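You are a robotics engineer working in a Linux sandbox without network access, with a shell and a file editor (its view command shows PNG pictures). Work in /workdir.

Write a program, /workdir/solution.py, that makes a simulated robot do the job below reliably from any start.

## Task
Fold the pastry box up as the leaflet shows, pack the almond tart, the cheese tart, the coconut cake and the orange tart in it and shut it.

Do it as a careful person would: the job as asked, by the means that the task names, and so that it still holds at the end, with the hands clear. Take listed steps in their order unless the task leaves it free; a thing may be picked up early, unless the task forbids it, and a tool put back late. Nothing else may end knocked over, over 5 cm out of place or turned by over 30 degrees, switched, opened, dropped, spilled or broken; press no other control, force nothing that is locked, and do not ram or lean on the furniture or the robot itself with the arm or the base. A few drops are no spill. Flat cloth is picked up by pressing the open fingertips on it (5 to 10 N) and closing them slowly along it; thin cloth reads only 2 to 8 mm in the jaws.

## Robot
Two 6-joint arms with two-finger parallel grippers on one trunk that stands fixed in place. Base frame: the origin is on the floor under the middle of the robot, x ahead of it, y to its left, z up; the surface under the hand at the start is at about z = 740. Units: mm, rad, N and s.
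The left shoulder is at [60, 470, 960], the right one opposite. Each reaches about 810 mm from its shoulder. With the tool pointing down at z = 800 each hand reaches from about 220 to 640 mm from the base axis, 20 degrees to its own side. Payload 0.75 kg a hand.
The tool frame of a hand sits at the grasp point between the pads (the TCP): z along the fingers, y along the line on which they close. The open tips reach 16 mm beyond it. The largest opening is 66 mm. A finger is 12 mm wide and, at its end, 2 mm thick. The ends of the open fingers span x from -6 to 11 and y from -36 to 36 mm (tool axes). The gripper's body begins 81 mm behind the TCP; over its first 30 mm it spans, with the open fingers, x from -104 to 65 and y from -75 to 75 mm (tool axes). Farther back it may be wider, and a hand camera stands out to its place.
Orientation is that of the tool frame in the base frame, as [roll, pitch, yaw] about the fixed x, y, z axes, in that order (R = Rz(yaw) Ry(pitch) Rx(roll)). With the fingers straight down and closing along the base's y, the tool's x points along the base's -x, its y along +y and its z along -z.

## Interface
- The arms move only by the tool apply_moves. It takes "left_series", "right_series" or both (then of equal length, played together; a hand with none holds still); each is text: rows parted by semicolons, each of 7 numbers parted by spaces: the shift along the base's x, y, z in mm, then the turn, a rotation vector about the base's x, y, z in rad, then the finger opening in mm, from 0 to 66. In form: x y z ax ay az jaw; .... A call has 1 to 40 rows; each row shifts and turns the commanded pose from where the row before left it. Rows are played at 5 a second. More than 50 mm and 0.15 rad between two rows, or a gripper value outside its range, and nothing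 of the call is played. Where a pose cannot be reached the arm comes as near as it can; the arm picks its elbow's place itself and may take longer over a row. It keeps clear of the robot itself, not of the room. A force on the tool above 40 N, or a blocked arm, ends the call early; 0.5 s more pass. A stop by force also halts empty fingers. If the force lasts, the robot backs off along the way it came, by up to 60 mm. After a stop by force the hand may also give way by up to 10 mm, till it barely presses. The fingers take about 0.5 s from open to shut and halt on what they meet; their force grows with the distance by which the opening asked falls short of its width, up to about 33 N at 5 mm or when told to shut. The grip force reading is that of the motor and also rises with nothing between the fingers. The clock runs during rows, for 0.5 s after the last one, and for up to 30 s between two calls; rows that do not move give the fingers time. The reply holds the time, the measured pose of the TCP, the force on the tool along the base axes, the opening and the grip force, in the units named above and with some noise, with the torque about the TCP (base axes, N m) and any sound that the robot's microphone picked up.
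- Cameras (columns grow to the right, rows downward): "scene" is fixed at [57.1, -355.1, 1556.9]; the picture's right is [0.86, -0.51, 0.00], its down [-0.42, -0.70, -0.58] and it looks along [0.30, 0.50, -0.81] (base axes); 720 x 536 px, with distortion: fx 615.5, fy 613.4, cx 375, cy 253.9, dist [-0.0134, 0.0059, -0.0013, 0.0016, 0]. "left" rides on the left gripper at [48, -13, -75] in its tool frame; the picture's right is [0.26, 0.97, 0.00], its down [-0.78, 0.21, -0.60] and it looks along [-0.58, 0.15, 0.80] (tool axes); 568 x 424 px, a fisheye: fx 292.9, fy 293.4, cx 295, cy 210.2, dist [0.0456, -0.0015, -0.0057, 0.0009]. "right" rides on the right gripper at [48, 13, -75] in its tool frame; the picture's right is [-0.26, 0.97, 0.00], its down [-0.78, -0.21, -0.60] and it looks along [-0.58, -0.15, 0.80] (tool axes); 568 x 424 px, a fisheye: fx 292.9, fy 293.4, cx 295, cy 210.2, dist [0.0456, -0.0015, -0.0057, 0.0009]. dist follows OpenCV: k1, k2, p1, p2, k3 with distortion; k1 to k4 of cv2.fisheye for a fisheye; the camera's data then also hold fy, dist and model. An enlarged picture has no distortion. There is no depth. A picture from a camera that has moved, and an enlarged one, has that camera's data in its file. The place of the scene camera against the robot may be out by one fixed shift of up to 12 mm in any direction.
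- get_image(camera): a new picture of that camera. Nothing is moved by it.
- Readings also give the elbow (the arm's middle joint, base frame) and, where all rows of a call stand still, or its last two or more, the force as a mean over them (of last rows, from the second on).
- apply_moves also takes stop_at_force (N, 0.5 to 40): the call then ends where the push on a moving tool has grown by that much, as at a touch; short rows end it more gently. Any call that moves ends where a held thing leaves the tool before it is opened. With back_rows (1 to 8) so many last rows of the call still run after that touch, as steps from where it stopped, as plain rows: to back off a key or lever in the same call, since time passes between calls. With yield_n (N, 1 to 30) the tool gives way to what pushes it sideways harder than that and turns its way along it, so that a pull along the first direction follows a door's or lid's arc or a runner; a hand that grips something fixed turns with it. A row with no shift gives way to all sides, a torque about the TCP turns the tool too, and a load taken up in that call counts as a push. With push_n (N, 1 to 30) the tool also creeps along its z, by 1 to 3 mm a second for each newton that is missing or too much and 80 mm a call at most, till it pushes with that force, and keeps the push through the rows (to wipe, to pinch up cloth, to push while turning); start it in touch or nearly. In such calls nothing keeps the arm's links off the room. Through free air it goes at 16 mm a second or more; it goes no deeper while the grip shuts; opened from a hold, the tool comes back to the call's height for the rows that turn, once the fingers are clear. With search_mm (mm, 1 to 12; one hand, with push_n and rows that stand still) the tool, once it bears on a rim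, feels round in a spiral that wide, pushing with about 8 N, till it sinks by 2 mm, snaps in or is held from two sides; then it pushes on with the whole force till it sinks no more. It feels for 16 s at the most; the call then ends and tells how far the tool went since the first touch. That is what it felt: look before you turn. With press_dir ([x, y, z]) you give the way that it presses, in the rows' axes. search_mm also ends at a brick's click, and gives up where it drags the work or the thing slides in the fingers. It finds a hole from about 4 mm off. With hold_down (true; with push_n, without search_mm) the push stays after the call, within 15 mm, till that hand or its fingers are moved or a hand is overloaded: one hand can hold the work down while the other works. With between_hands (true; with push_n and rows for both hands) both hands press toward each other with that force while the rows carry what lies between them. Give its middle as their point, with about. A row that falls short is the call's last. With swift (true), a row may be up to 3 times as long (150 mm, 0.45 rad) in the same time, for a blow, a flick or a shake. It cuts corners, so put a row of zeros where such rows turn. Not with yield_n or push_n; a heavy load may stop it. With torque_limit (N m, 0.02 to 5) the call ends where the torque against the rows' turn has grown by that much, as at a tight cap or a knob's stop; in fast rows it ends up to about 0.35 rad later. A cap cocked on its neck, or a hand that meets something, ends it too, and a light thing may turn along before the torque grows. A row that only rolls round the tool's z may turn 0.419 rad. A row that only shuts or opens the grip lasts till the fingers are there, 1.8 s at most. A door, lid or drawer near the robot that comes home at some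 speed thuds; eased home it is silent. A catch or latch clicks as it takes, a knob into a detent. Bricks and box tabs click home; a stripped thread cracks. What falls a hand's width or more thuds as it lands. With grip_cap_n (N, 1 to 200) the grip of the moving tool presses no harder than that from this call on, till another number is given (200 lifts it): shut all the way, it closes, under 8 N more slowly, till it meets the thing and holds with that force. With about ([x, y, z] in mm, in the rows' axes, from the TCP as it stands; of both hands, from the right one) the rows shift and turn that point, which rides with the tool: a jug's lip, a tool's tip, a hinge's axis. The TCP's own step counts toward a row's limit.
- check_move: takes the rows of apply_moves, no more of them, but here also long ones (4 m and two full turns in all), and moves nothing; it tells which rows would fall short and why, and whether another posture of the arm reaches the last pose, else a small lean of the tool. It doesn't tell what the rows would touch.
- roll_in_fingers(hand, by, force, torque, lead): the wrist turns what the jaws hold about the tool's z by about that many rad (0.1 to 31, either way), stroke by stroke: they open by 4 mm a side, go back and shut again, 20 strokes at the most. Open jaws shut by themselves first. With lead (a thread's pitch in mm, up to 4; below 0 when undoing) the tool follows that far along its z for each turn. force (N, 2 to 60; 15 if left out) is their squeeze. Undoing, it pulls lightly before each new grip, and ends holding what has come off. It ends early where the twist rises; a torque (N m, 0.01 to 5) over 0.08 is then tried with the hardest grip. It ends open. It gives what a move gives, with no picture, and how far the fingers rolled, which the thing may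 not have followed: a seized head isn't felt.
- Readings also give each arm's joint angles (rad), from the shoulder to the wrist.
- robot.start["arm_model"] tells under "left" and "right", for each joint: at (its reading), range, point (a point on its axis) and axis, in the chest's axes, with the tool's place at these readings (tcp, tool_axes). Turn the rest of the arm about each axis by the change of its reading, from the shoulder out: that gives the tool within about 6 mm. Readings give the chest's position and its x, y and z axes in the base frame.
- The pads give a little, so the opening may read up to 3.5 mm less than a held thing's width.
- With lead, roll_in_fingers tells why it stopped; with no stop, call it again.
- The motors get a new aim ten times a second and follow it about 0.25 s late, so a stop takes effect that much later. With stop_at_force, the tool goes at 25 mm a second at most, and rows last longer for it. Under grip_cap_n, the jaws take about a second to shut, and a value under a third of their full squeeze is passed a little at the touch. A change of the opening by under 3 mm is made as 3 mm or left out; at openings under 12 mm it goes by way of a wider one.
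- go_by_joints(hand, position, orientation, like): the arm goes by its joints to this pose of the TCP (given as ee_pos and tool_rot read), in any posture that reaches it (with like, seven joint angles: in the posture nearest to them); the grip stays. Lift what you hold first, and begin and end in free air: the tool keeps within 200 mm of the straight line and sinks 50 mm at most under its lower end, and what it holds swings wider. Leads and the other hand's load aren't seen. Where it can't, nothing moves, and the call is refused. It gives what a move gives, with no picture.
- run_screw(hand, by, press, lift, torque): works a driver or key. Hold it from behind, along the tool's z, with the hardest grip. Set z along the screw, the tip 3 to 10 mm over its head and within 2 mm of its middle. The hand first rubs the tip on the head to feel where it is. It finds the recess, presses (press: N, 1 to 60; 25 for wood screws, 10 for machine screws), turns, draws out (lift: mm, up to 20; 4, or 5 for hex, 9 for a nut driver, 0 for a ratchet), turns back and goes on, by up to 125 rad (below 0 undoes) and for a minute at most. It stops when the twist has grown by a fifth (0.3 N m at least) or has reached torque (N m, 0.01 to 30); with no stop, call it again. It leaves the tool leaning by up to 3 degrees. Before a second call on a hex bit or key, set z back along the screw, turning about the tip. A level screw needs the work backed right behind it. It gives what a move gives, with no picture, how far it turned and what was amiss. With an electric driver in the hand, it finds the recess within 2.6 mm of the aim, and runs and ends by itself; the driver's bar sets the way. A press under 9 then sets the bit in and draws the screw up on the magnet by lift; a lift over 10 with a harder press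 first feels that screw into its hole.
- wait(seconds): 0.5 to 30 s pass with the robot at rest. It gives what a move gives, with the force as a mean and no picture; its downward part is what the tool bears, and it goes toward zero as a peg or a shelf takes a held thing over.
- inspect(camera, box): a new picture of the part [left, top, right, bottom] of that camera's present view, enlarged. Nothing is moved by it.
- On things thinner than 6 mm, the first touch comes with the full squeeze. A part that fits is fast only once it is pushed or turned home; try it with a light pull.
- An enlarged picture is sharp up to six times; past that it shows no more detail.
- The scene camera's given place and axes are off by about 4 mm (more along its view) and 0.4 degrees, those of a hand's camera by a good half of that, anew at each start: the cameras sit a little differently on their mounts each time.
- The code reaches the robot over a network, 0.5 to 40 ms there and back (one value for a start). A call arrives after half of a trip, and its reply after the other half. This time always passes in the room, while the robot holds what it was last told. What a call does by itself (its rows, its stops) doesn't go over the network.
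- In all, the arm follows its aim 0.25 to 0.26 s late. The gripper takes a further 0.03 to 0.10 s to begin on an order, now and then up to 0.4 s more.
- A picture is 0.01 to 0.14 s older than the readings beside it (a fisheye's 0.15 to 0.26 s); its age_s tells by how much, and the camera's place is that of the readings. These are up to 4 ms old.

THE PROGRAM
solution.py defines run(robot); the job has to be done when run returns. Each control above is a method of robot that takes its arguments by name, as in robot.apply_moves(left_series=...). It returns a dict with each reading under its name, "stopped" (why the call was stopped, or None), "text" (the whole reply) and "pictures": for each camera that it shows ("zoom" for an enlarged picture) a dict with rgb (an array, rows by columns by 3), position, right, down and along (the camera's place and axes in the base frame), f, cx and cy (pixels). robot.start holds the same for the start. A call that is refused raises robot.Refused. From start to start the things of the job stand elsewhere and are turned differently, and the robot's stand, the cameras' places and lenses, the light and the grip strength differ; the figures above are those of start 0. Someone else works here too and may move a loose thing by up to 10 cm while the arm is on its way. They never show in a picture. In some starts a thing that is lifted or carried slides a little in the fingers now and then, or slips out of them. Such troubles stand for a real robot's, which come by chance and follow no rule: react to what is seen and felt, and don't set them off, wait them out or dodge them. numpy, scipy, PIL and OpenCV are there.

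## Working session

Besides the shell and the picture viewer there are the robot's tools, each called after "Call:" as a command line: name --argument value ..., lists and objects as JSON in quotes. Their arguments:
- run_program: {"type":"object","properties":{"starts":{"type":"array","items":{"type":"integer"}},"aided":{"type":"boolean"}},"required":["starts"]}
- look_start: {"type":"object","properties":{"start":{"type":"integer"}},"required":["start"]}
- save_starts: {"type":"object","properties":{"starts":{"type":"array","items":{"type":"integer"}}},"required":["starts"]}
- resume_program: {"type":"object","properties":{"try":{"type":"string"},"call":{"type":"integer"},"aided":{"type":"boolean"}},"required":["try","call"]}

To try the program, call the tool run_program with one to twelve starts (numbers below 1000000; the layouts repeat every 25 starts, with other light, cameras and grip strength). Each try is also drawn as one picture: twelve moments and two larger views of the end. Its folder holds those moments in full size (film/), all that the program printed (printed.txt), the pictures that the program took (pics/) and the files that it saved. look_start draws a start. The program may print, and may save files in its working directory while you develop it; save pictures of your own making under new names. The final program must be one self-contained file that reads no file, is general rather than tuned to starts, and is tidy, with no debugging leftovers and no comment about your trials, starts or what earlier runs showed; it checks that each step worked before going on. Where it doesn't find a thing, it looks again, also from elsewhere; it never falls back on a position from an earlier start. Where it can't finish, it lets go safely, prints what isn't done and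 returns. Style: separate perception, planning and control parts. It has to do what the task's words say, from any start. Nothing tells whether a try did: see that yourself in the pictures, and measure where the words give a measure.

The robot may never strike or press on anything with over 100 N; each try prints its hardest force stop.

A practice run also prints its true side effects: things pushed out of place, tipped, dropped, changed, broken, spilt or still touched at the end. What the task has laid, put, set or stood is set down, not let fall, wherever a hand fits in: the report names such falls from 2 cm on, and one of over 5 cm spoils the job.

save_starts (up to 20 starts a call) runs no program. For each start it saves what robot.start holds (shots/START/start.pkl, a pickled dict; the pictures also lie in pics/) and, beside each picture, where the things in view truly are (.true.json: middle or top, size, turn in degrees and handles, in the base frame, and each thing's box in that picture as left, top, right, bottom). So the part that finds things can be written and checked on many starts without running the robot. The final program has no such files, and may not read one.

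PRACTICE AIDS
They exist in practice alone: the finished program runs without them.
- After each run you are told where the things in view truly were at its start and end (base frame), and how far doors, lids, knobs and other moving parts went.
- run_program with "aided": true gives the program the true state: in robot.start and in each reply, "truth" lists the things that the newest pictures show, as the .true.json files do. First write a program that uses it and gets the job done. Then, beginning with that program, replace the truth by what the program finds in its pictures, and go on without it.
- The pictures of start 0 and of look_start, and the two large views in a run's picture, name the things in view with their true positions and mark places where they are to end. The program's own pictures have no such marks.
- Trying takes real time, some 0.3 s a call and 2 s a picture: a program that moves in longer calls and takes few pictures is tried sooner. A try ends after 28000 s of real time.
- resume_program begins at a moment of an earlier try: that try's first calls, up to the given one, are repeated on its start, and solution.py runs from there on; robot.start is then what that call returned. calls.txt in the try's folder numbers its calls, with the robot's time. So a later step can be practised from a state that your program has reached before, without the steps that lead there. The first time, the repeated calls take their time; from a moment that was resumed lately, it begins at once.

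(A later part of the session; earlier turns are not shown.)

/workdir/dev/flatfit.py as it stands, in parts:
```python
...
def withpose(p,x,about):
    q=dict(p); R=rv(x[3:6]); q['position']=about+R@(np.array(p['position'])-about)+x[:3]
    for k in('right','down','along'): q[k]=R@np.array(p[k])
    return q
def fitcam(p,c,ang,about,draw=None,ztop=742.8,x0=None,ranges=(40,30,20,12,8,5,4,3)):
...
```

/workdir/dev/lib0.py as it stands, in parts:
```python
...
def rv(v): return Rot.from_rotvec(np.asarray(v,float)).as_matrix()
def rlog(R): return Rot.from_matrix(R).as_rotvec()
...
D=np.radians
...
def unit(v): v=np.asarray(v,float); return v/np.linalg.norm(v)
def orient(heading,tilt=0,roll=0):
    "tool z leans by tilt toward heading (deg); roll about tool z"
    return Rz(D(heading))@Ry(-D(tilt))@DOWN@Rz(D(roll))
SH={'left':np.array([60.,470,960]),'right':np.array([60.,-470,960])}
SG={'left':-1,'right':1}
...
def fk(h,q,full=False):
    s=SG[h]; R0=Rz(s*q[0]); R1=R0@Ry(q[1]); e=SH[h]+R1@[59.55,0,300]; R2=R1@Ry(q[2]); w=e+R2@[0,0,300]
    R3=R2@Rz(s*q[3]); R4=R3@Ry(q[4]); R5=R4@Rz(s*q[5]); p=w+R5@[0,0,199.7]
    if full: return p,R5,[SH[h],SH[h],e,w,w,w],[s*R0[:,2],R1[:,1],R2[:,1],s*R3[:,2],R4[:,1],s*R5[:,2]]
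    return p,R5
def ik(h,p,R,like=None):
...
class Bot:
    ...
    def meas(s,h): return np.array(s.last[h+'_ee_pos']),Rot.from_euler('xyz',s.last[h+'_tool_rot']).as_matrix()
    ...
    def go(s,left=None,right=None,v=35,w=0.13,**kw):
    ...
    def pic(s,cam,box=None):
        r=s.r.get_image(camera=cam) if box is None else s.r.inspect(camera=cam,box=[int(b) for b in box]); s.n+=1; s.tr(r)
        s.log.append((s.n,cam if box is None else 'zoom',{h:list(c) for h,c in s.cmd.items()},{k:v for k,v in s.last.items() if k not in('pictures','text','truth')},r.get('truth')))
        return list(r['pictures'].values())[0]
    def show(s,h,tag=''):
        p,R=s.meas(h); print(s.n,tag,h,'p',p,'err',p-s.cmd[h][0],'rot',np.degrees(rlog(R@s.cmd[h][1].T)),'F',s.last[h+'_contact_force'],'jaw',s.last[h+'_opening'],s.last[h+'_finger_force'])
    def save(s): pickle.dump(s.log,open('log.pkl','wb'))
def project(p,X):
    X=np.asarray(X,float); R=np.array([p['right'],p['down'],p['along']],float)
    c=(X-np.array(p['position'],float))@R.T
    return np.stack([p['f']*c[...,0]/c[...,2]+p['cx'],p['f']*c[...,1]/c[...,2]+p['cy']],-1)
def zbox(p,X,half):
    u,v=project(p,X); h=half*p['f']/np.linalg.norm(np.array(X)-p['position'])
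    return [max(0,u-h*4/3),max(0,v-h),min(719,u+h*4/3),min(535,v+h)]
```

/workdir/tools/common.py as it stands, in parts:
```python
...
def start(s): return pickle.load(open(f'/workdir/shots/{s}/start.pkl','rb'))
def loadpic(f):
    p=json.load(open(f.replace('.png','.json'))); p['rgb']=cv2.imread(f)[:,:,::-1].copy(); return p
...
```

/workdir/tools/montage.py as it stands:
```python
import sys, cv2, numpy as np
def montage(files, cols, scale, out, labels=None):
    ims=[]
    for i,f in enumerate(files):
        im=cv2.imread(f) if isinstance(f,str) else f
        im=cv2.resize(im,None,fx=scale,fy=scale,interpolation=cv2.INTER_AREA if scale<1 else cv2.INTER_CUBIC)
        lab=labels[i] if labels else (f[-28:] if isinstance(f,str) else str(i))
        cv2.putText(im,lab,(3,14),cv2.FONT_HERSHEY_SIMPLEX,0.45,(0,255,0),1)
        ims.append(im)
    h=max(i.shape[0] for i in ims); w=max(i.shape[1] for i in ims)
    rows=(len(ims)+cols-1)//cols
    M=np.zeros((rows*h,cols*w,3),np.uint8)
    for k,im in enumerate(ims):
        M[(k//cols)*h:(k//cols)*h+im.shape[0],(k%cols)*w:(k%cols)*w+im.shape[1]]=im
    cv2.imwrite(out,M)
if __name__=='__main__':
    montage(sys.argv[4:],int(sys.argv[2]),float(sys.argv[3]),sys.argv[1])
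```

View /tmp/m1.png

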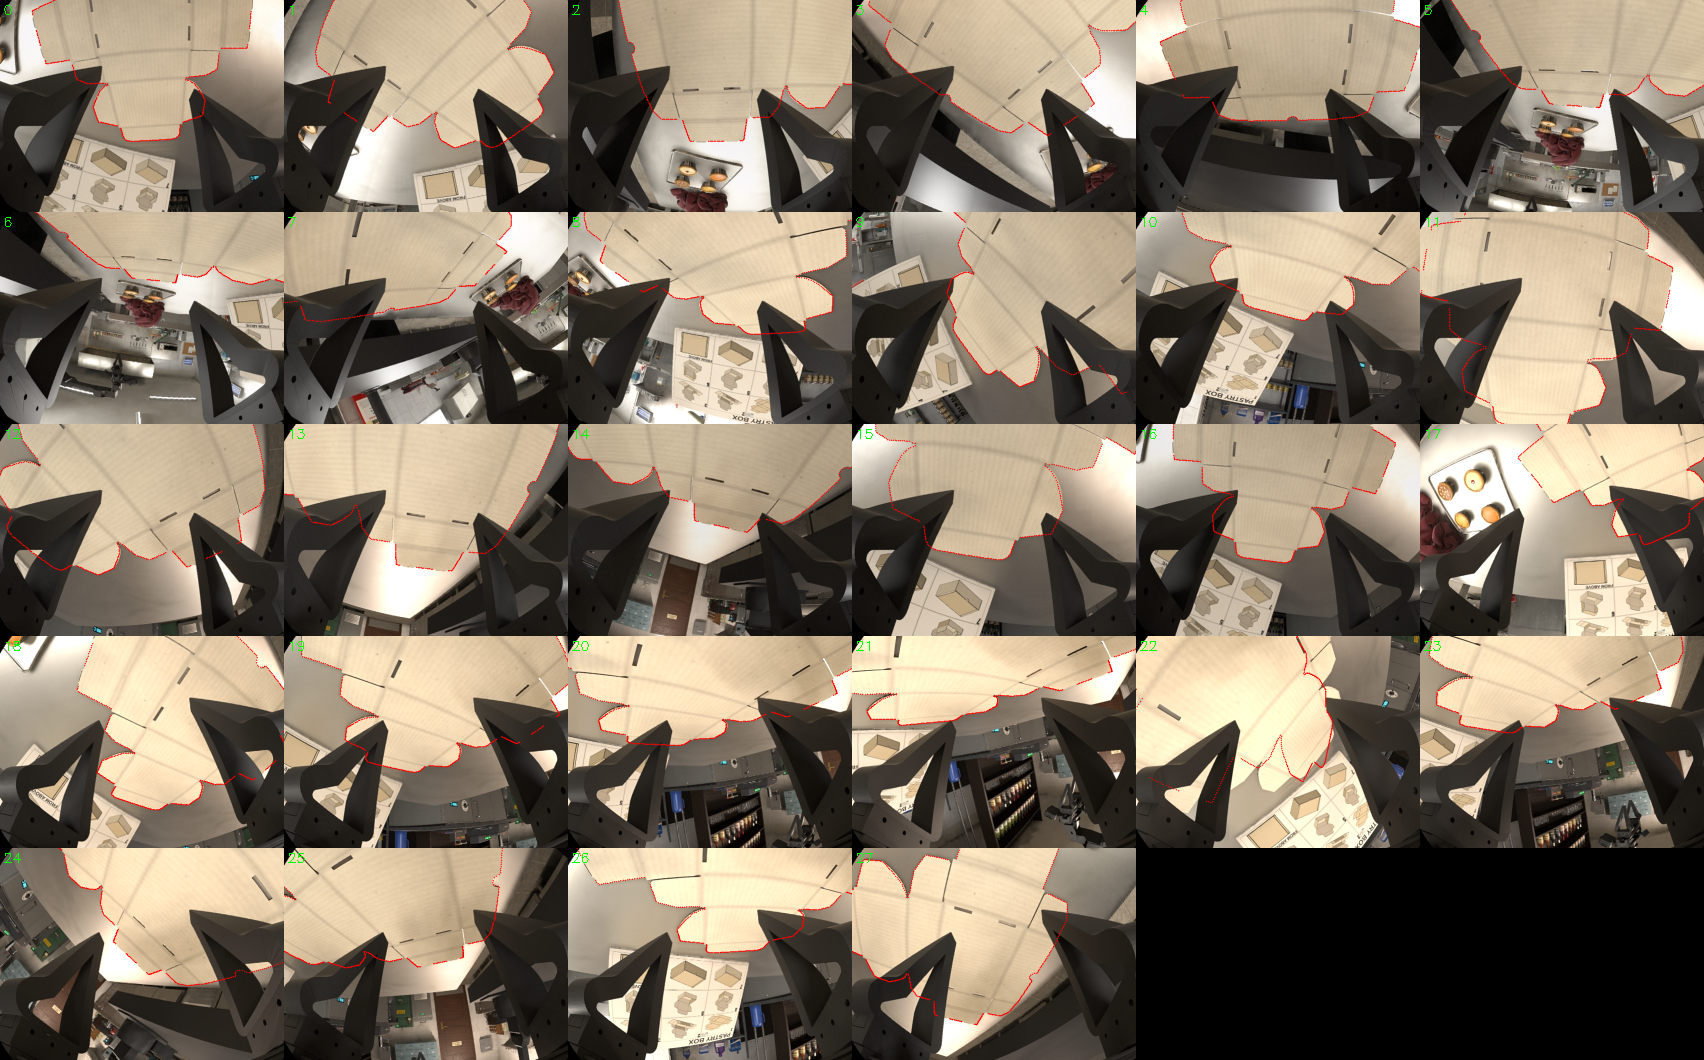

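```bash
cd /workdir; cat > dev/calfit.py <<'E'
import sys; sys.path[:0]=['/workdir/tools','/workdir/dev']
from lib0 import *
from scipy.optimize import least_squares
out=[o for o in pickle.load(open('/tmp/cal.pkl','rb')) if o[3]>120]
def grav(h,q):
    p,R,pts,ax=fk(h,q,True); ms=[(0.8,(pts[1]+pts[2])/2,1),(0.7,(pts[2]+pts[3])/2,2),(0.9,pts[3]+R[:,2]*85-R[:,0]*10,5)]
    return np.array([sum(np.cross(c-pts[i],[0,0,-9.81*m])@ax[i]/1000 for m,c,k in ms if k>=i) for i in range(6)])
def pred(h,q,t,mode):
    g=grav(h,q); dq=t[:6]+(t[12:18]*g if mode>0 else 0)+(t[18:24]*np.tanh(g/.05) if mode>1 else 0)
    p0,R0=fk(h,q); p,R=fk(h,q+D(dq)); p=p+R@t[6:9]; R=R@rv(D(t[9:12]))
    return np.r_[p-p0,np.degrees(rlog(R@R0.T))]
for mode in (0,2):
  def res(T):
    r=[]
    for h,q,x,n,cmd,rd,sd in out:
        t=T[:24] if h=='left' else T[24:48]; p0=fk(h,q)[0]
        b=np.r_[T[48:51]+np.cross([0,0,D(T[51])],p0-[356,138,0]),0,0,T[51]]
        r.append((pred(h,q,t,mode)-b-np.r_[x[:3],np.degrees(x[3:])])*[1,1,1,3,3,3])
    pr=np.tile(np.r_[[3]*6,[2]*3,[.25]*3,[.5]*6,[.5]*6],2)
    return np.r_[np.ravel(r),T[:48]/pr*.6,T[48:]/[.5,.5,1,.3]*.6]
  r=least_squares(res,np.zeros(52)); np.set_printoptions(precision=2)
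  print(mode,r.x[:24],r.x[24:48],r.x[48:],sep='\n'); e=r.fun[:6*len(out)].reshape(-1,6)/[1,1,1,3,3,3]; print(e.std(0))
np.set_printoptions(precision=1)
for o,a in zip(out,e): print(o[0],a,grav(o[0],o[1]))
E
python3 dev/calfit.py
```

```text
0
[-0.53  0.11  0.01  1.07  0.64 -5.33  1.83 -0.19  1.29 -0.12  0.06  0.04 -0.    0.    0.    0.   -0.   -0.    0.   -0.   -0.   -0.   -0.    0.  ]
[ 1.48  1.15 -1.44 -4.2   0.43  3.17 -0.61  2.87 -6.13 -0.06 -0.18  0.02  0.   -0.    0.   -0.    0.    0.   -0.    0.   -0.   -0.    0.    0.  ]
[-0.71 -1.55  0.72  0.19]
[0.65 1.   0.5  0.23 0.13 0.2 ]
2
[-0.55  0.38 -0.3   1.07  0.63 -5.36  1.84 -0.22  1.16 -0.12  0.07  0.04 -0.   -0.04  0.1   0.13  0.    0.   -0.    0.01 -0.01 -0.03 -0.04  0.01]
[ 1.48  0.89 -2.93 -4.23  0.51  3.19 -0.45  2.84 -6.91 -0.06 -0.13  0.02 -0.    0.05  0.36 -0.39 -0.13 -0.    0.    0.02 -0.08 -0.03 -0.05 -0.05]
[-0.6  -1.47  0.71  0.17]
[0.64 0.97 0.38 0.23 0.13 0.2 ]
left [-0.  -2.2  0.3  0.4 -0.   0.2] [ 0.   7.   3.6  0.1  0.1 -0. ]
left [-0.1 -1.4  0.   0.3  0.   0.1] [ 0.   7.2  3.5 -0.   0.1  0. ]
left [-0.3 -0.2  0.1  0.1 -0.   0.1] [ 0.   7.3  3.5 -0.1  0.   0. ]
left [ 1.1 -0.2 -0.4  0.   0.4 -0.1] [ 0.   7.3  3.4 -0.1 -0.   0. ]
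left [ 1.   0.5  0.2  0.1  0.2 -0. ] [ 0.   7.1  3.3 -0.1 -0.1  0. ]
left [ 0.7 -0.4  0.1  0.1  0.1 -0.1] [ 0.   6.2  3.  -0.3 -0.   0. ]
left [ 0.5 -0.4 -0.   0.   0.   0. ] [ 0.   5.4  2.4 -0.4 -0.4  0. ]
left [-0.7  0.2  0.1  0.2 -0.2  0.2] [ 0.   5.6  2.5 -0.3 -0.3 -0. ]
left [ 0.4  0.3 -0.1  0.2  0.   0.4] [ 0.   5.3  3.  -0.   0.4  0. ]
left [-0.1 -0.2  0.1  0.1 -0.1  0.1] [ 0.   5.1  2.8 -0.1 -0.   0.1]
left [-0.5  0.4 -0.2  0.  -0.1 -0. ] [0.  6.5 3.1 0.3 0.  0. ]
left [-0.3  0.4  0.2 -0.  -0.1 -0.2] [ 0.   6.9  3.1  0.1 -0.1 -0. ]
left [ 0.5  0.5  0.3 -0.   0.1 -0. ] [ 0.   6.9  3.1  0.1 -0.1  0. ]
left [-0.5  0.7  0.2 -0.1 -0.  -0.2] [ 0.   7.8  3.   0.2 -0.4  0. ]
left [-1.   0.  -0.1 -0.2 -0.3 -0.2] [0.  8.  3.5 0.1 0.1 0. ]
left [-0.7  1.  -0.  -0.1 -0.2 -0.1] [ 0.   7.1  3.6  0.1  0.  -0. ]
right [ 1.1 -3.3 -0.5  0.9 -0.   0.6] [ 0.   9.   3.7  0.1  0.  -0. ]
right [-0.2  0.5  0.1 -0.1 -0.1  0. ] [ 0.   9.3  3.8 -0.   0.1  0. ]
right [-0.7  0.3 -0.4 -0.2  0.  -0.1] [ 0.   9.3  3.9 -0.   0.3  0. ]
right [-0.2  0.1 -0.4 -0.1  0.  -0.2] [0.  8.9 3.8 0.  0.5 0. ]
right [-1.4  0.9 -0.7  0.1 -0.2 -0.5] [ 0.   8.5  3.6 -0.   0.7  0. ]
right [-0.4  0.3  1.4 -0.3 -0.1 -0. ] [ 0.   8.8  3.9 -0.1  0.5  0. ]
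right [ 0.1  1.1 -0.1 -0.3 -0.  -0.1] [ 0.   8.8  3.8 -0.2  0.4 -0.1]
right [ 0.8 -1.2  0.3  0.2  0.1 -0.2] [ 0.   8.8  3.8 -0.3  0.2  0. ]
right [-0.5  0.4 -0.4 -0.1 -0.  -0.1] [ 0.   9.   3.9  0.2  0.4 -0. ]
right [ 0.5 -0.5  0.2  0.1  0.1  0.1] [ 0.   9.4  3.7 -0.1 -0.   0. ]
```

```bash
cd /workdir
cat > solution.py <<'E'
import sys; sys.path.insert(0,'/workdir/dev')
from lib0 import *
def run(robot):
    b=Bot(robot); sc=robot.start['pictures']['scene']
    b.go(right=[([300,-650,1080],orient(-35))])
    for hd,tilt,roll,jaw in [(-35,80,60,40),(-35,80,60,0),(-35,80,-30,0)]:
        R=orient(hd,tilt,roll); p=np.array([380,50,860.])
        b.go(left=[(p+[0,0,100],R,jaw),(p,R,jaw),(None,),(None,)]); b.show('left'); b.pic('scene',zbox(sc,p-R[:,2]*25,50)); b.pic('scene',zbox(sc,p-R[:,2]*110,140))
    b.go(left=[(p+[0,0,100],),([380,150,900],orient(-45),0)])
    def steps(h,p):
        p=np.array(p,float)
        b.go(**{h:[(p,)]}); b.show(h)
        for i in range(3): b.go(**{h:[(None,)]*5}); b.show(h,'wait')
        for ax in (2,0):
            o=[];p0=p.copy()
            for d in [-3]*6+[3]*12+[-3]*6:
                p[ax]+=d; b.go(**{h:[(p.copy(),)]}); o.append(np.r_[(p-p0)[ax],b.meas(h)[0]-p0,b.last[h+'_contact_force'][ax]])
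            print(np.array(o).T)
    steps('left',[380,150,820])
    b.go(left=[([400,450,950],)],right=[([380,-200,1000],orient(40,20)),([380,50,900],orient(60,35),0)])
    steps('right',[380,80,830])
    b.save()
    print(' '*3000)
E
```

```text
(no output)
```

Call:
run_program --starts '[3]' --aided true

```text
start 3: the program ran to its end; ended at 103 s after 116 calls; force stops 0; side effects: none; picture: runs/005_start3/film.png
truly, at the start (base frame, mm): pastry box middle [356.0, 138.0, 741.0], turned -75.0 degrees; almond tart middle [341.0, -297.0, 755.0], turned 82.0 degrees; pastry box inside top [360.0, 139.0, 743.0], turned -75.0 degrees; cheese tart middle [430.0, -310.0, 755.0], turned 122.0 degrees; coconut cake middle [355.0, -198.0, 755.0], turned 162.0 degrees; orange tart middle [444.0, -211.0, 755.0], turned -158.0 degrees; small baking tray middle [392.0, -254.0, 745.0], turned -8.0 degrees; red staff t-shirt middle [438.0, -487.0, 784.0], its own corners (two of the hem, then the upper outer ends) [[429.0, -393.0, 744.0], [457.0, -497.0, 742.0], [308.0, -406.0, 752.0], [497.0, -417.0, 741.0]], the middle of its top edge [405.0, -598.0, 745.0], 12% lying open; pastry box right front ear middle [293.0, -3.0, 741.0], turned to -0.0 degrees (shut 90.0, open 0.0); pastry box front wall middle [262.0, 113.0, 741.0], turned to 0.0 degrees (shut 90.0, open 0.0); pastry box right outer wall middle [387.0, 18.0, 741.0], turned to 0.0 degrees (shut 90.0, open 0.0); pastry box right wall top middle [396.0, -15.0, 741.0], turned to 0.0 degrees (shut 90.0, open 0.0); pastry box right inner wall middle [404.0, -47.0, 741.0], turned to 0.0 degrees (shut 90.0, open 0.0); pastry box right back ear middle [479.0, 46.0, 741.0], turned to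 0.0 degrees (shut 90.0, open 0.0); pastry box left front ear middle [233.0, 229.0, 741.0], turned to -0.0 degrees (shut 90.0, open 0.0); pastry box back wall middle [450.0, 162.0, 741.0], turned to -0.0 degrees (shut 90.0, open 0.0)
truly, at the end (base frame, mm): pastry box middle [356.0, 138.0, 741.0], turned -75.0 degrees; almond tart middle [341.0, -297.0, 755.0], turned 82.0 degrees; pastry box inside top [360.0, 139.0, 743.0], turned -75.0 degrees; cheese tart middle [430.0, -310.0, 755.0], turned 122.0 degrees; coconut cake middle [355.0, -198.0, 755.0], turned 162.0 degrees; orange tart middle [444.0, -211.0, 755.0], turned -158.0 degrees; pastry box right outer wall middle [387.0, 18.0, 741.0], turned to 0.0 degrees (shut 90.0, open 0.0); pastry box right wall top middle [396.0, -15.0, 741.0], turned to 0.0 degrees (shut 90.0, open 0.0); pastry box right back ear middle [479.0, 46.0, 741.0], turned to 0.0 degrees (shut 90.0, open 0.0); pastry box right front ear middle [293.0, -3.0, 741.0], turned to -0.0 degrees (shut 90.0, open 0.0); pastry box front wall middle [262.0, 113.0, 741.0], turned to 0.0 degrees (shut 90.0, open 0.0); pastry box back wall middle [450.0, 162.0, 741.0], turned to -0.0 degrees (shut 90.0, open 0.0); pastry box right inner wall middle [404.0, -47.0, 741.0], turned to 0.0 degrees (shut 90.0, open 0.0); pastry box left outer wall middle [324.0, 258.0, 741.0], turned to 0.0 degrees (shut 90.0, open 0.0); pastry box right lid wing middle [570.0, 85.0, 741.0], turned to 0.0 degrees (shut 90.0, open 0.0); pastry box lid middle [542.0, 186.0, 741.0], turned to 0.0 degrees (shut 90.0, open 0.0)
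truly, parts that move: pastry box right front ear turns from 90 (shut) to 0 (open) degrees: -0 at the start, -0 to -0 on the way, -0 at the end; pastry box front wall turns from 90 (shut) to 0 (open) degrees: 0 at the start, 0 to 0 on the way, 0 at the end; pastry box right outer wall turns from 90 (shut) to 0 (open) degrees: 0 at the start, 0 to 0 on the way, 0 at the end; pastry box right wall top turns from 90 (shut) to 0 (open) degrees: 0 at the start, 0 to 0 on the way, 0 at the end; pastry box right inner wall turns from 90 (shut) to 0 (open) degrees: 0 at the start, 0 to 0 on the way, 0 at the end; pastry box right back ear turns from 90 (shut) to 0 (open) degrees: 0 at the start, 0 to 0 on the way, 0 at the end; pastry box left front ear turns from 90 (shut) to 0 (open) degrees: -0 at the start, -0 to -0 on the way, -0 at the end; pastry box back wall turns from 90 (shut) to 0 (open) degrees: -0 at the start, -0 to -0 on the way, -0 at the end
```

```bash
cd /workdir; R=$(ls -d runs/* | tail -1); cat $R/printed.txt | cut -c1-200;  python3 tools/montage.py /tmp/m1.png 2 0.9 $(ls $R/pics/*zoom.png)
```

```text
2  left p [380.   56.  862.9] err [0.  6.  2.9] rot [ 1.4  1.4 -1. ] F [-2.5, 5.7, 6.3] jaw 41.2 0.1
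5  left p [380.4  55.1 859.2] err [ 0.4  5.1 -0.8] rot [ 1.5  1.2 -1. ] F [-3.5, 4.7, 6.8] jaw 0.0 17.1
call 8 STOP None ['left hand out of reach, approached as far as the arm can: row 12 (row 12: joint 6 at its end (1 is at the shoulder); short by 3.0 mm and 0.07 rad)']
8  left p [377.9  51.9 939.5] err [-2.1  1.9 79.5] rot [10.7 -5.5 -2.1] F [0.2, 0.9, -8.8] jaw 0.0 17.3
12  left p [376.2 149.2 918.1] err [-3.8 -0.8 98.1] rot [ -0.5   0.6 -10.8] F [0.8, -1.3, 4.7] jaw 0.0 17.6
13 wait left p [376.1 149.2 917.5] err [-3.9 -0.8 97.5] rot [ -0.5   0.6 -10.8] F [0.6, -1.3, 5.7] jaw 0.0 17.0
14 wait left p [376.  149.5 917. ] err [-4.  -0.5 97. ] rot [ -0.4   0.6 -10.8] F [2.1, -1.9, 3.9] jaw 0.0 17.2
15 wait left p [375.9 149.7 916.4] err [-4.1 -0.3 96.4] rot [ -0.3   0.7 -10.8] F [-2.2, 1.9, 2.0] jaw 0.0 16.9
[[ -3.   -6.   -9.  -12.  -15.  -18.  -15.  -12.   -9.   -6.   -3.    0.    3.    6.    9.   12.   15.   18.   15.   12.    9.    6.    3.    0. ]
 [ -4.1  -4.   -2.7  -2.6  -1.7  -1.5  -1.7  -2.7  -3.5  -4.8  -5.2  -5.1  -5.1  -5.   -4.5  -4.6  -4.   -4.2  -4.1  -3.1  -1.8  -1.7  -2.   -2.6]
 [ -0.3  -0.7  -1.4  -1.9  -2.2  -2.5  -2.3  -1.3  -0.2   0.7   1.2   1.4   1.2   1.2   1.    0.8   0.4   0.5   0.4  -0.6  -1.7  -2.1  -1.4  -1.2]
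 [ 96.3  93.6  91.1  87.9  85.1  82.7  82.4  82.1  82.3  82.6  83.6  85.4  88.1  90.5  93.8  96.6 100.6 103.1 103.3 103.5 103.2 102.   99.8  96.9]
 [  3.    3.8   4.5   3.2   4.9   4.7   1.4  -0.6  -2.6  -5.1  -6.2  -7.2  -7.2  -6.9  -7.5  -8.2  -6.   -6.2  -3.6  -0.1   2.6   3.1   3.    3.5]]
[[ -3.   -6.   -9.  -12.  -15.  -18.  -15.  -12.   -9.   -6.   -3.    0.    3.    6.    9.   12.   15.   18.   15.   12.    9.    6.    3.    0. ]
 [ -4.4  -6.8 -10.4 -13.7 -17.  -19.8 -19.8 -17.8 -13.8 -10.6  -7.4  -4.9  -1.5   1.5   4.4   6.9  10.1  14.5  14.5  11.3   7.8   5.    1.8  -0.5]
 [ -0.2  -0.6   0.    0.    0.2   0.2   0.3   1.2   0.3   0.1   0.    0.    1.1   0.8   1.4   0.7   0.9   1.3   1.1   1.1   0.3   0.4   0.6   0.5]
 [ 94.1  92.2  88.9  88.9  88.9  90.1  90.1  90.8  94.6  96.3  95.5  96.1  95.9  95.3  96.1  95.7  96.5  96.1  96.   93.4  91.6  89.   89.2  88.2]
 [  7.2   7.3  10.5  11.7  10.8  10.6   6.6  -3.   -7.  -10.1  -9.   -8.6  -9.4 -10.  -10.8 -10.7 -10.9  -8.8  -0.9   7.1   9.2  12.8  12.   11.8]]
65  right p [377.7  73.  824.6] err [-2.3 -7.  -5.4] rot [-0.7  0.9  0.5] F [-7.3, -12.4, 3.2] jaw 0.0 17.1
66 wait right p [378.1  73.8 825. ] err [-1.9 -6.2 -5. ] rot [-0.6  0.8  0.5] F [-5.7, -11.8, 3.2] jaw 0.0 17.4
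67 wait right p [378.3  74.1 825.1] err [-1.7 -5.9 -4.9] rot [-0.5  0.7  0.6] F [-5.8, -11.6, 2.8] jaw 0.0 17.3
68 wait right p [378.3  74.3 825.1] err [-1.7 -5.7 -4.9] rot [-0.5  0.7  0.6] F [-5.1, -10.4, 2.8] jaw 0.0 17.6
[[ -3.   -6.   -9.  -12.  -15.  -18.  -15.  -12.   -9.   -6.   -3.    0.    3.    6.    9.   12.   15.   18.   15.   12.    9.    6.    3.    0. ]
 [ -1.8  -1.5  -1.5  -1.2  -1.3  -1.   -1.1  -1.2  -2.2  -2.6  -3.   -3.2  -3.6  -3.8  -3.7  -3.8  -3.8  -3.8  -3.7  -3.1  -2.4  -1.9  -1.1  -0.8]
 [ -5.7  -5.6  -5.2  -5.4  -5.1  -5.1  -4.9  -5.   -6.   -7.1  -7.5  -7.8  -8.7  -8.6  -8.7  -8.8  -8.8  -8.4  -8.2  -7.4  -6.5  -5.5  -4.2  -3.7]
 [ -4.6  -7.2 -11.4 -14.4 -16.3 -19.9 -19.9 -20.  -20.8 -21.5 -21.6 -20.8 -18.5 -15.7 -11.5 -10.   -7.4  -5.   -4.5  -3.6  -3.   -2.2  -1.2  -0.8]
 [  2.5   4.3   3.5   4.8   3.6   4.1   1.   -2.1  -3.9  -5.3  -6.5  -8.2  -8.9  -9.2  -8.2  -8.8  -9.3  -8.4  -6.7  -2.5  -1.6   0.9   2.    3.7]]
[[ -3.   -6.   -9.  -12.  -15.  -18.  -15.  -12.   -9.   -6.   -3.    0.    3.    6.    9.   12.   15.   18.   15.   12.    9.    6.    3.    0. ]
 [ -3.   -7.1  -9.2 -13.  -15.6 -19.1 -19.3 -16.4 -13.4 -11.8  -7.8  -4.2  -0.2   1.5   6.1   9.2  12.1  15.4  15.4  12.1   8.1   4.7   2.4  -1.5]
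 [ -3.9  -4.3  -5.   -6.3  -6.2  -6.9  -6.9  -7.9  -6.9  -5.5  -5.1  -4.   -4.3  -4.2  -5.1  -4.4  -4.5  -3.4  -3.3  -3.2  -4.4  -5.1  -6.2  -7.3]
 [ -3.   -6.8  -9.  -13.3 -14.7 -17.4 -17.3 -16.4 -13.1 -10.   -7.3  -3.2  -2.   -2.1  -2.3  -2.5  -2.   -1.9  -1.8  -4.5  -9.  -12.7 -15.7 -19.2]
 [  4.2   5.9   6.4   7.8   9.7  10.7   0.6  -2.2  -3.3  -5.8  -6.6  -8.9  -8.9  -9.6  -9.3 -10.4  -9.2  -9.3  -0.3   5.3   7.1   8.    9.   11.2]]
                                                                                                                                                                                                        
```

View /tmp/m1.png

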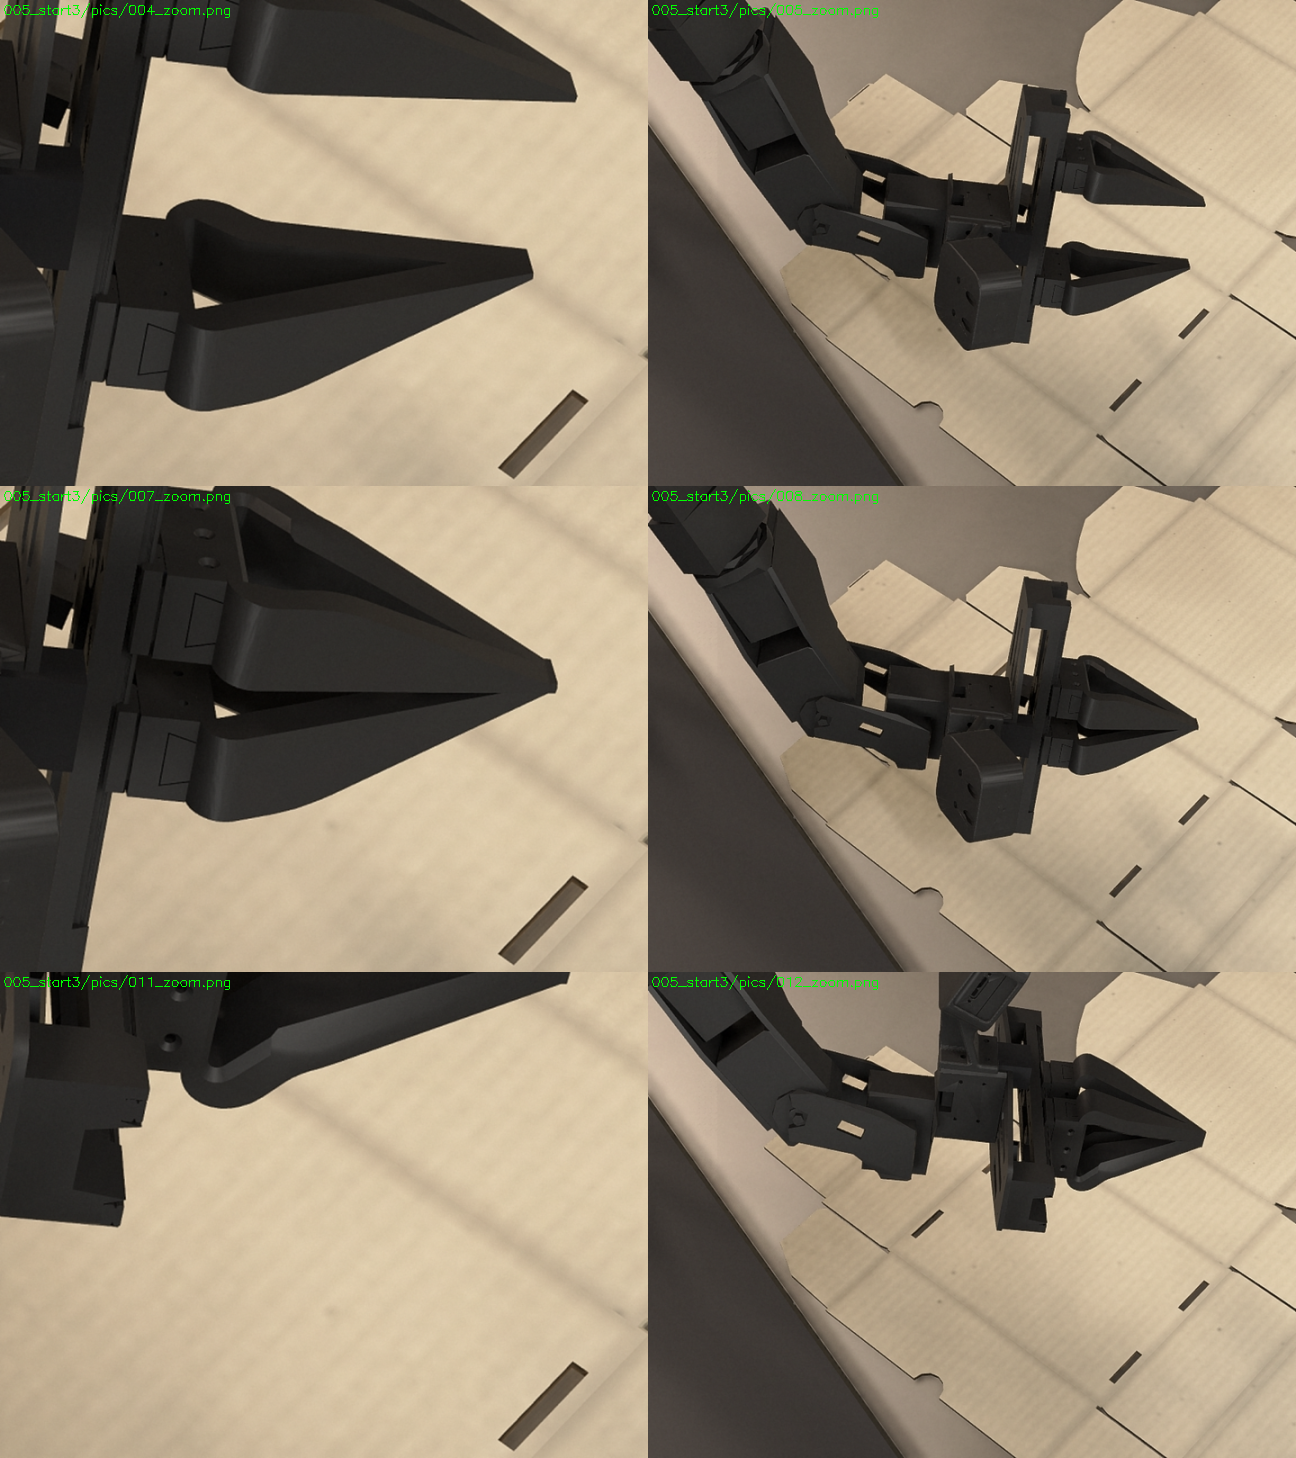

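```bash
cd /workdir; cat > /tmp/a.py <<'E'
import sys; sys.path[:0]=['/workdir/tools','/workdir/dev']
from lib0 import *
np.set_printoptions(precision=2)
log=[l for l in pickle.load(open('/workdir/runs/005_start3/log.pkl','rb')) if l[1]=='go']
prev=None
for l in log:
    if l[0]<65: continue
    h='right'; q=np.delete(l[3][h+'_joint angles'],2); qc=ik(h,*l[2][h][:2],q)
    p,R,pts,ax=fk(h,q,True); J=np.array([np.r_[np.cross(a,p-o)/1000,a] for o,a in zip(pts,ax)])
    if prev is not None and (l[0]<95): print(l[0],np.degrees(q-qc),np.degrees(q-prev),J@np.r_[l[3][h+'_contact_force'],l[3][h+'_ft_torque']])
    prev=q
E
python3 /tmp/a.py
```

```text
66 [-0.35 -0.38  1.48  1.72 -0.11 -2.13] [ 0.    0.11 -0.23 -0.11  0.    0.  ] [-0.69  0.05  3.1  -0.03  2.09  0.08]
67 [-0.35 -0.38  1.36  1.72 -0.11 -2.13] [ 0.    0.   -0.11  0.    0.    0.  ] [-0.54  0.22  3.15 -0.04  2.07  0.05]
68 [-0.35 -0.38  1.36  1.72 -0.11 -2.13] [0. 0. 0. 0. 0. 0.] [-0.56  0.01  2.7  -0.02  1.81  0.06]
69 [-0.35 -0.67  1.29  1.72  0.25 -2.13] [0. 0. 0. 0. 0. 0.] [-0.06  0.1   2.61  0.05  1.73  0.06]
70 [-0.35 -0.68  1.17  1.71  0.33 -2.13] [ 0.    0.29 -0.06  0.   -0.29  0.  ] [-0.79 -0.77  2.34 -0.08  1.79  0.03]
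71 [-0.35 -0.47  1.12  1.71  0.28 -2.12] [ 0.    0.52  0.    0.   -0.4   0.  ] [ 0.17 -0.35  2.4   0.01  1.73  0.01]
72 [-0.35 -0.49  1.07  1.71  0.29 -2.12] [ 0.    0.29  0.    0.   -0.34  0.  ] [-0.34 -1.22  1.77 -0.08  1.49 -0.03]
73 [-0.35 -0.56  1.03  1.7   0.47 -2.11] [ 0.    0.23  0.    0.   -0.17  0.  ] [ 0.39 -0.34  2.43  0.05  1.75 -0.  ]
74 [-0.35 -0.47  0.99  1.7   0.3  -2.05] [ 0.    0.4   0.    0.   -0.52  0.06] [-0.59 -0.51  2.49 -0.02  1.79  0.06]
75 [-0.35 -0.05  0.91  1.7  -0.04 -2.06] [ 0.    0.11 -0.11  0.    0.    0.  ] [-0.77 -0.3   0.37 -0.02  0.25  0.09]
76 [-0.35  0.26  0.95  1.71 -0.28 -2.06] [0.   0.   0.   0.   0.11 0.  ] [-0.79 -0.18 -2.03 -0.08 -1.39  0.02]
77 [-0.35  0.45  1.12  1.71 -0.23 -1.95] [ 0.   -0.11  0.11  0.    0.4   0.11] [ 0.07  1.67  0.09  0.03 -0.41  0.02]
78 [-0.35  0.75  1.06  1.71 -0.07 -1.96] [ 0.    0.   -0.11  0.    0.52  0.  ] [-0.42  3.12  1.86 -0.06  0.37  0.02]
79 [-0.35  1.05  1.12  1.72 -0.15 -1.96] [0.   0.   0.   0.   0.29 0.  ] [ 0.16  2.9   0.31  0.01 -0.56 -0.02]
80 [-0.35  1.23  1.19  1.72 -0.23 -1.96] [ 0.   -0.11  0.    0.    0.29  0.  ] [-0.51  3.24 -0.63 -0.13 -1.21 -0.04]
81 [-0.35  1.23  1.27  1.61 -0.19 -1.85] [ 0.   -0.29  0.   -0.11  0.4   0.11] [-0.21  4.15  0.59  0.07 -0.63  0.09]
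82 [-0.35  1.23  1.35  1.61 -0.16 -1.86] [ 0.   -0.29  0.    0.    0.4   0.  ] [-0.5   4.71  1.49 -0.01 -0.19  0.07]
83 [-0.35  1.    1.44  1.62 -0.13 -1.86] [ 0.   -0.52  0.    0.    0.4   0.  ] [ 0.13  4.09  1.1   0.02 -0.3   0.  ]
84 [-0.35  1.28  1.24  1.62  0.13 -1.86] [ 0.    0.   -0.29  0.    0.63  0.  ] [0.24 4.85 2.16 0.03 0.21 0.01]
85 [-0.35  1.27  1.35  1.62  0.03 -1.87] [ 0.   -0.29  0.    0.    0.29  0.  ] [-0.49  5.36  2.75 -0.13  0.48 -0.01]
86 [-0.35  1.31  1.23  1.51 -0.06 -1.87] [ 0.   -0.23 -0.23 -0.11  0.29  0.  ] [0.1  4.67 2.21 0.07 0.24 0.06]
87 [-0.35  1.04  1.12  1.51  0.32 -1.87] [0. 0. 0. 0. 0. 0.] [0.04 4.04 1.91 0.06 0.47 0.05]
88 [-0.35  0.76  1.02  1.62  0.41 -1.86] [ 0.    0.    0.    0.11 -0.29  0.  ] [-0.48  1.87  1.24 -0.06  0.57  0.  ]
89 [-0.35  0.48  0.92  1.62  0.5  -1.86] [ 0.    0.    0.    0.   -0.29  0.  ] [-0.46  1.79  2.01 -0.05  1.08  0.03]
90 [-0.35  0.2   0.72  1.61  0.47 -1.86] [ 0.    0.   -0.11  0.   -0.4   0.  ] [0.7  0.14 0.89 0.13 0.72 0.01]
91 [-0.35 -0.09  0.64  1.61  0.33 -1.85] [ 0.    0.    0.    0.   -0.52  0.  ] [ 0.86 -1.22 -1.06  0.05 -0.25 -0.07]
92 [-0.35 -0.38  0.56  1.61  0.46 -1.85] [ 0.    0.    0.    0.   -0.23  0.  ] [-0.   -1.73 -0.36  0.04  0.28  0.03]
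93 [-0.46 -0.09  0.52  1.78  0.28 -2.1 ] [ 0.17  0.    0.52 -0.17 -0.46  0.29] [-0.24 -1.95 -2.79  0.06 -1.21  0.06]
94 [-0.35  0.19  0.6   1.74  0.2  -2.03] [ 0.4   0.    0.63 -0.4  -0.34  0.63] [-0.71 -1.31 -2.93 -0.02 -1.4   0.07]
```

```bash
cd /workdir
cat > /tmp/a.py <<'E'
import sys; sys.path[:0]=['/workdir/tools','/workdir/dev']
from flatfit import *
import glob; from montage import montage
p=C.loadpic('/workdir/runs/003_start3/pics/011_zoom.png'); ab=np.array([356,138,743.])
x,md,n,sd=fitcam(p,(355.1,136.5),D(14.8),ab,ztop=743.5); print(x,md,n)
log=[l for l in pickle.load(open('/workdir/runs/005_start3/log.pkl','rb')) if l[1]=='zoom']
fs=sorted(glob.glob('/workdir/runs/005_start3/pics/*zoom.png'))
off=D([-0.53,0.11,0.01,1.07,0.64,-5.33]); ims=[]
def plane(pic,P,R,ax,lim,zr,res,c=0):
    a,z=np.meshgrid(np.arange(-lim,lim,res),np.arange(zr[0],zr[1],res)); T=np.full(a.shape+(3,),float(c)); T[...,ax]=a; T[...,2]=z
    uv=C.project(pic,T@R.T+P).astype(np.float32); im=cv2.remap(pic['rgb'],uv[...,0],uv[...,1],cv2.INTER_CUBIC)[:,:,::-1]
    im=(255*(im/255)**.55).astype(np.uint8).copy(); st=10 if res<.3 else 20
    for v in range(-lim,lim,st): u=int((v+lim)/res); cv2.line(im,(u,0),(u,9999),(0,200,0) if v==0 else (200,120,60),1); cv2.putText(im,str(v),(u+1,30),0,.4,(0,255,255))
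    for v in range(zr[0],zr[1],st): u=int((v-zr[0])/res); cv2.line(im,(0,u),(9999,u),(0,200,0) if v==0 else (200,120,60),1); cv2.putText(im,str(v),(1,u),0,.4,(0,255,255))
    return im
for i,ax,lim,zr,res in [(5,0,50,(-100,30),.17),(5,0,120,(-240,40),.4),(3,1,100,(-160,40),.3)]:
    pic=withpose(C.loadpic(fs[i]),x,ab); P,R=fk('left',np.delete(log[i][3]['left_joint angles'],2)+off)
    print(R.T@unit(P-pic['position'])); ims.append(plane(pic,P,R,ax,lim,zr,res))
montage(ims,3,1,'/tmp/m1.png')
E
python3 /tmp/a.py
```

```text
[-4.2  6.3 -9.8  0.  -0.   0. ] 0.27457695100351753 407
[0.6 0.8 0.2]
[0.6 0.8 0.2]
[ 0.9 -0.5  0.2]
```

View /tmp/m1.png

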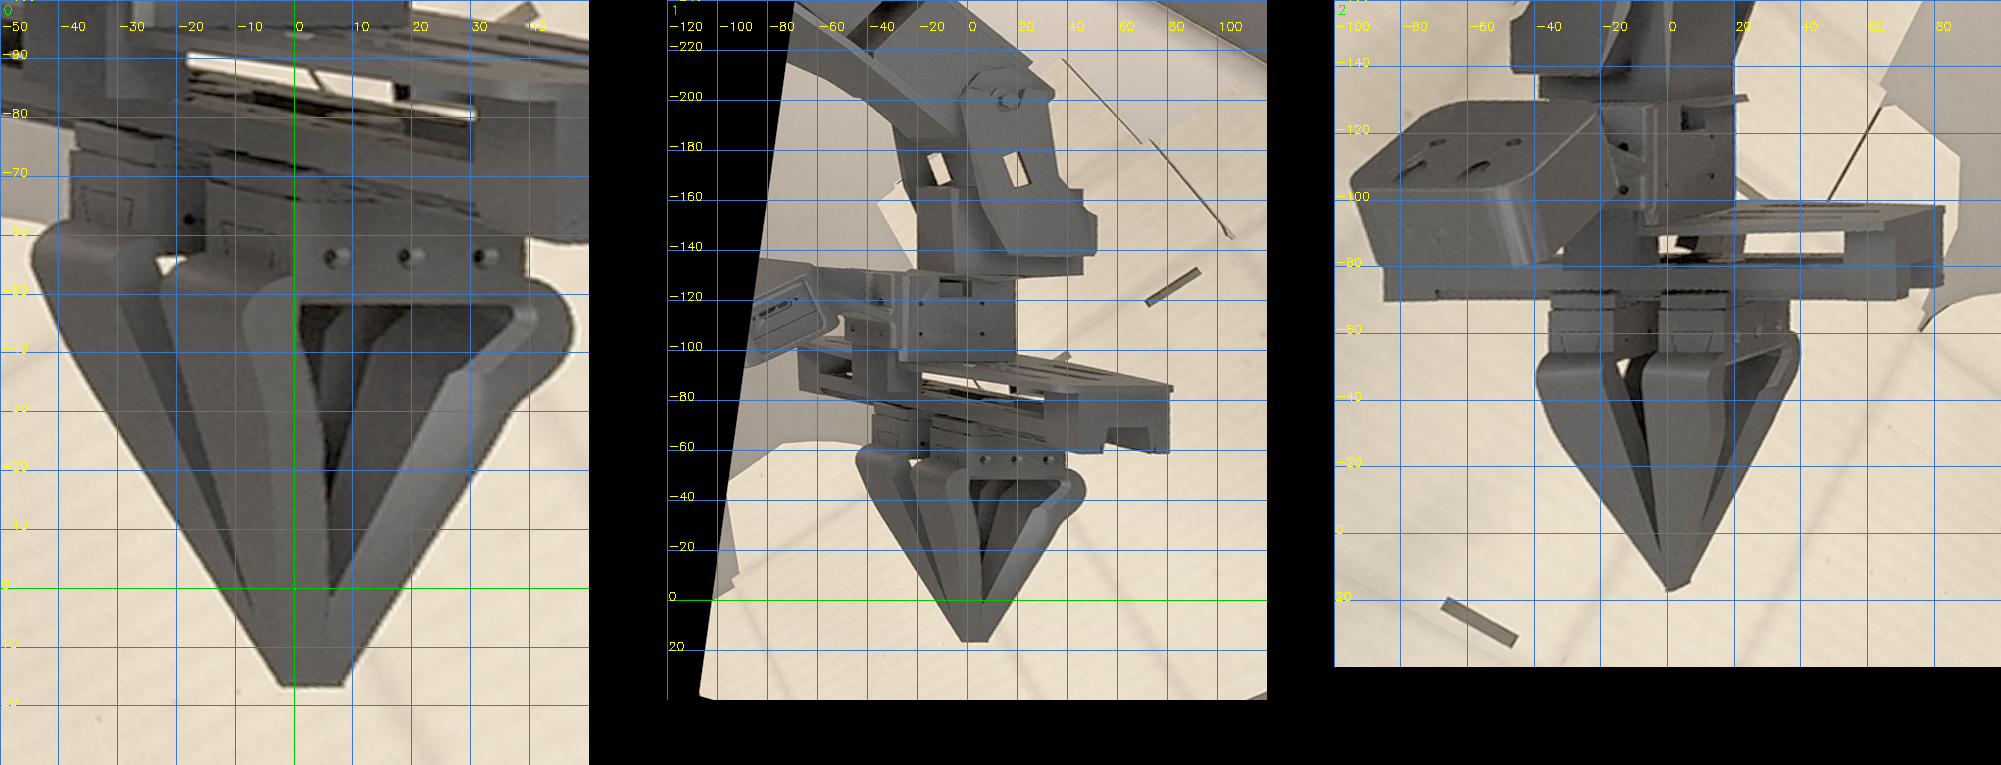

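```bash
cd /workdir
cat > solution.py <<'E'
import sys; sys.path.insert(0,'/workdir/dev')
from lib0 import *
def run(robot):
    b=Bot(robot); rng=np.random.default_rng(1); out=[]
    for h in SH:
        p=np.array([380,-SG[h]*330,980.]); R=orient(SG[h]*20)
        b.last=robot.go_by_joints(hand=h,position=p.tolist(),orientation=Rot.from_matrix(R).as_euler('xyz').tolist(),like=np.insert(ik(h,p,R),2,0).tolist()); b.cmd[h]=[p,R,66]; b.show(h)
    for i in range(45):
        way={};qq={}
        for h in SH:
            q0=ik(h,*b.cmd[h][:2])
            while 1:
                q=q0+rng.choice([-1,1],6)*rng.uniform(.1,.25,6); p,R=fk(h,q)
                if 900<p[2]<1000 and 300<p[0]<610 and 130<abs(p[1])<420 and .3<q[4]<1.7 and abs(q[3])<1 and abs(q[5])<2 and q[2]>.6 and q[1]<1.1: break
            way[h]=[fk(h,q0+(q-q0)*t) for t in np.linspace(0,1,7)[1:]]; qq[h]=(q0,q)
        b.go(**way,v=49,w=.149); m1={h:b.q(h) for h in SH}
        b.go(left=[(None,)]*3,right=[(None,)]*3)
        for h in SH: out.append((h,*qq[h],m1[h],b.q(h),np.r_[b.last[h+'_contact_force'],b.last[h+'_ft_torque']]))
    pickle.dump(out,open('db.pkl','wb'))
    print(' '*3000)
E
cat > /tmp/a.py <<'E'
import sys; sys.path[:0]=['/workdir/tools','/workdir/dev']
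from lib0 import *
import glob
np.set_printoptions(precision=2)
def grav(h,q):
    p,R,pts,ax=fk(h,q,True); ms=[(0.8,(pts[1]+pts[2])/2,1),(0.7,(pts[2]+pts[3])/2,2),(0.9,pts[3]+R[:,2]*85-R[:,0]*10,5)]
    return np.array([sum(np.cross(c-pts[i],[0,0,-9.81*m])@ax[i]/1000 for m,c,k in ms if k>=i) for i in range(6)])
for f in sorted(glob.glob('/workdir/runs/*/db.pkl')):
  out=pickle.load(open(f,'rb'))
  for h in SH:
    o=[x for x in out if x[0]==h]; G=np.array([grav(h,x[2]) for x in o]); d=np.array([np.sign(x[2]-x[1]) for x in o]); dq=np.degrees([x[2]-x[1] for x in o]); e1=np.degrees([x[3]-x[2] for x in o]); e2=np.degrees([x[4]-x[2] for x in o])
    print(f,h)
    for j in range(6):
        s=''
        for e in (e1,e2):
            A=np.c_[np.ones(len(o)),d[:,j]]; c=np.linalg.lstsq(A,e[:,j])[0]; s+=f'{c} sd {np.std(A@c-e[:,j]):.2f} | '
        A=np.c_[A,G[:,j],d[:,j]*abs(G[:,j]),dq[:,j]/10]; c=np.linalg.lstsq(A,e1[:,j])[0]
        print(' ',j,s,c,'%.2f'%np.std(A@c-e1[:,j]),'G %.1f %.1f'%(G[:,j].min(),G[:,j].max()))
E
```

```text
(no output)
```

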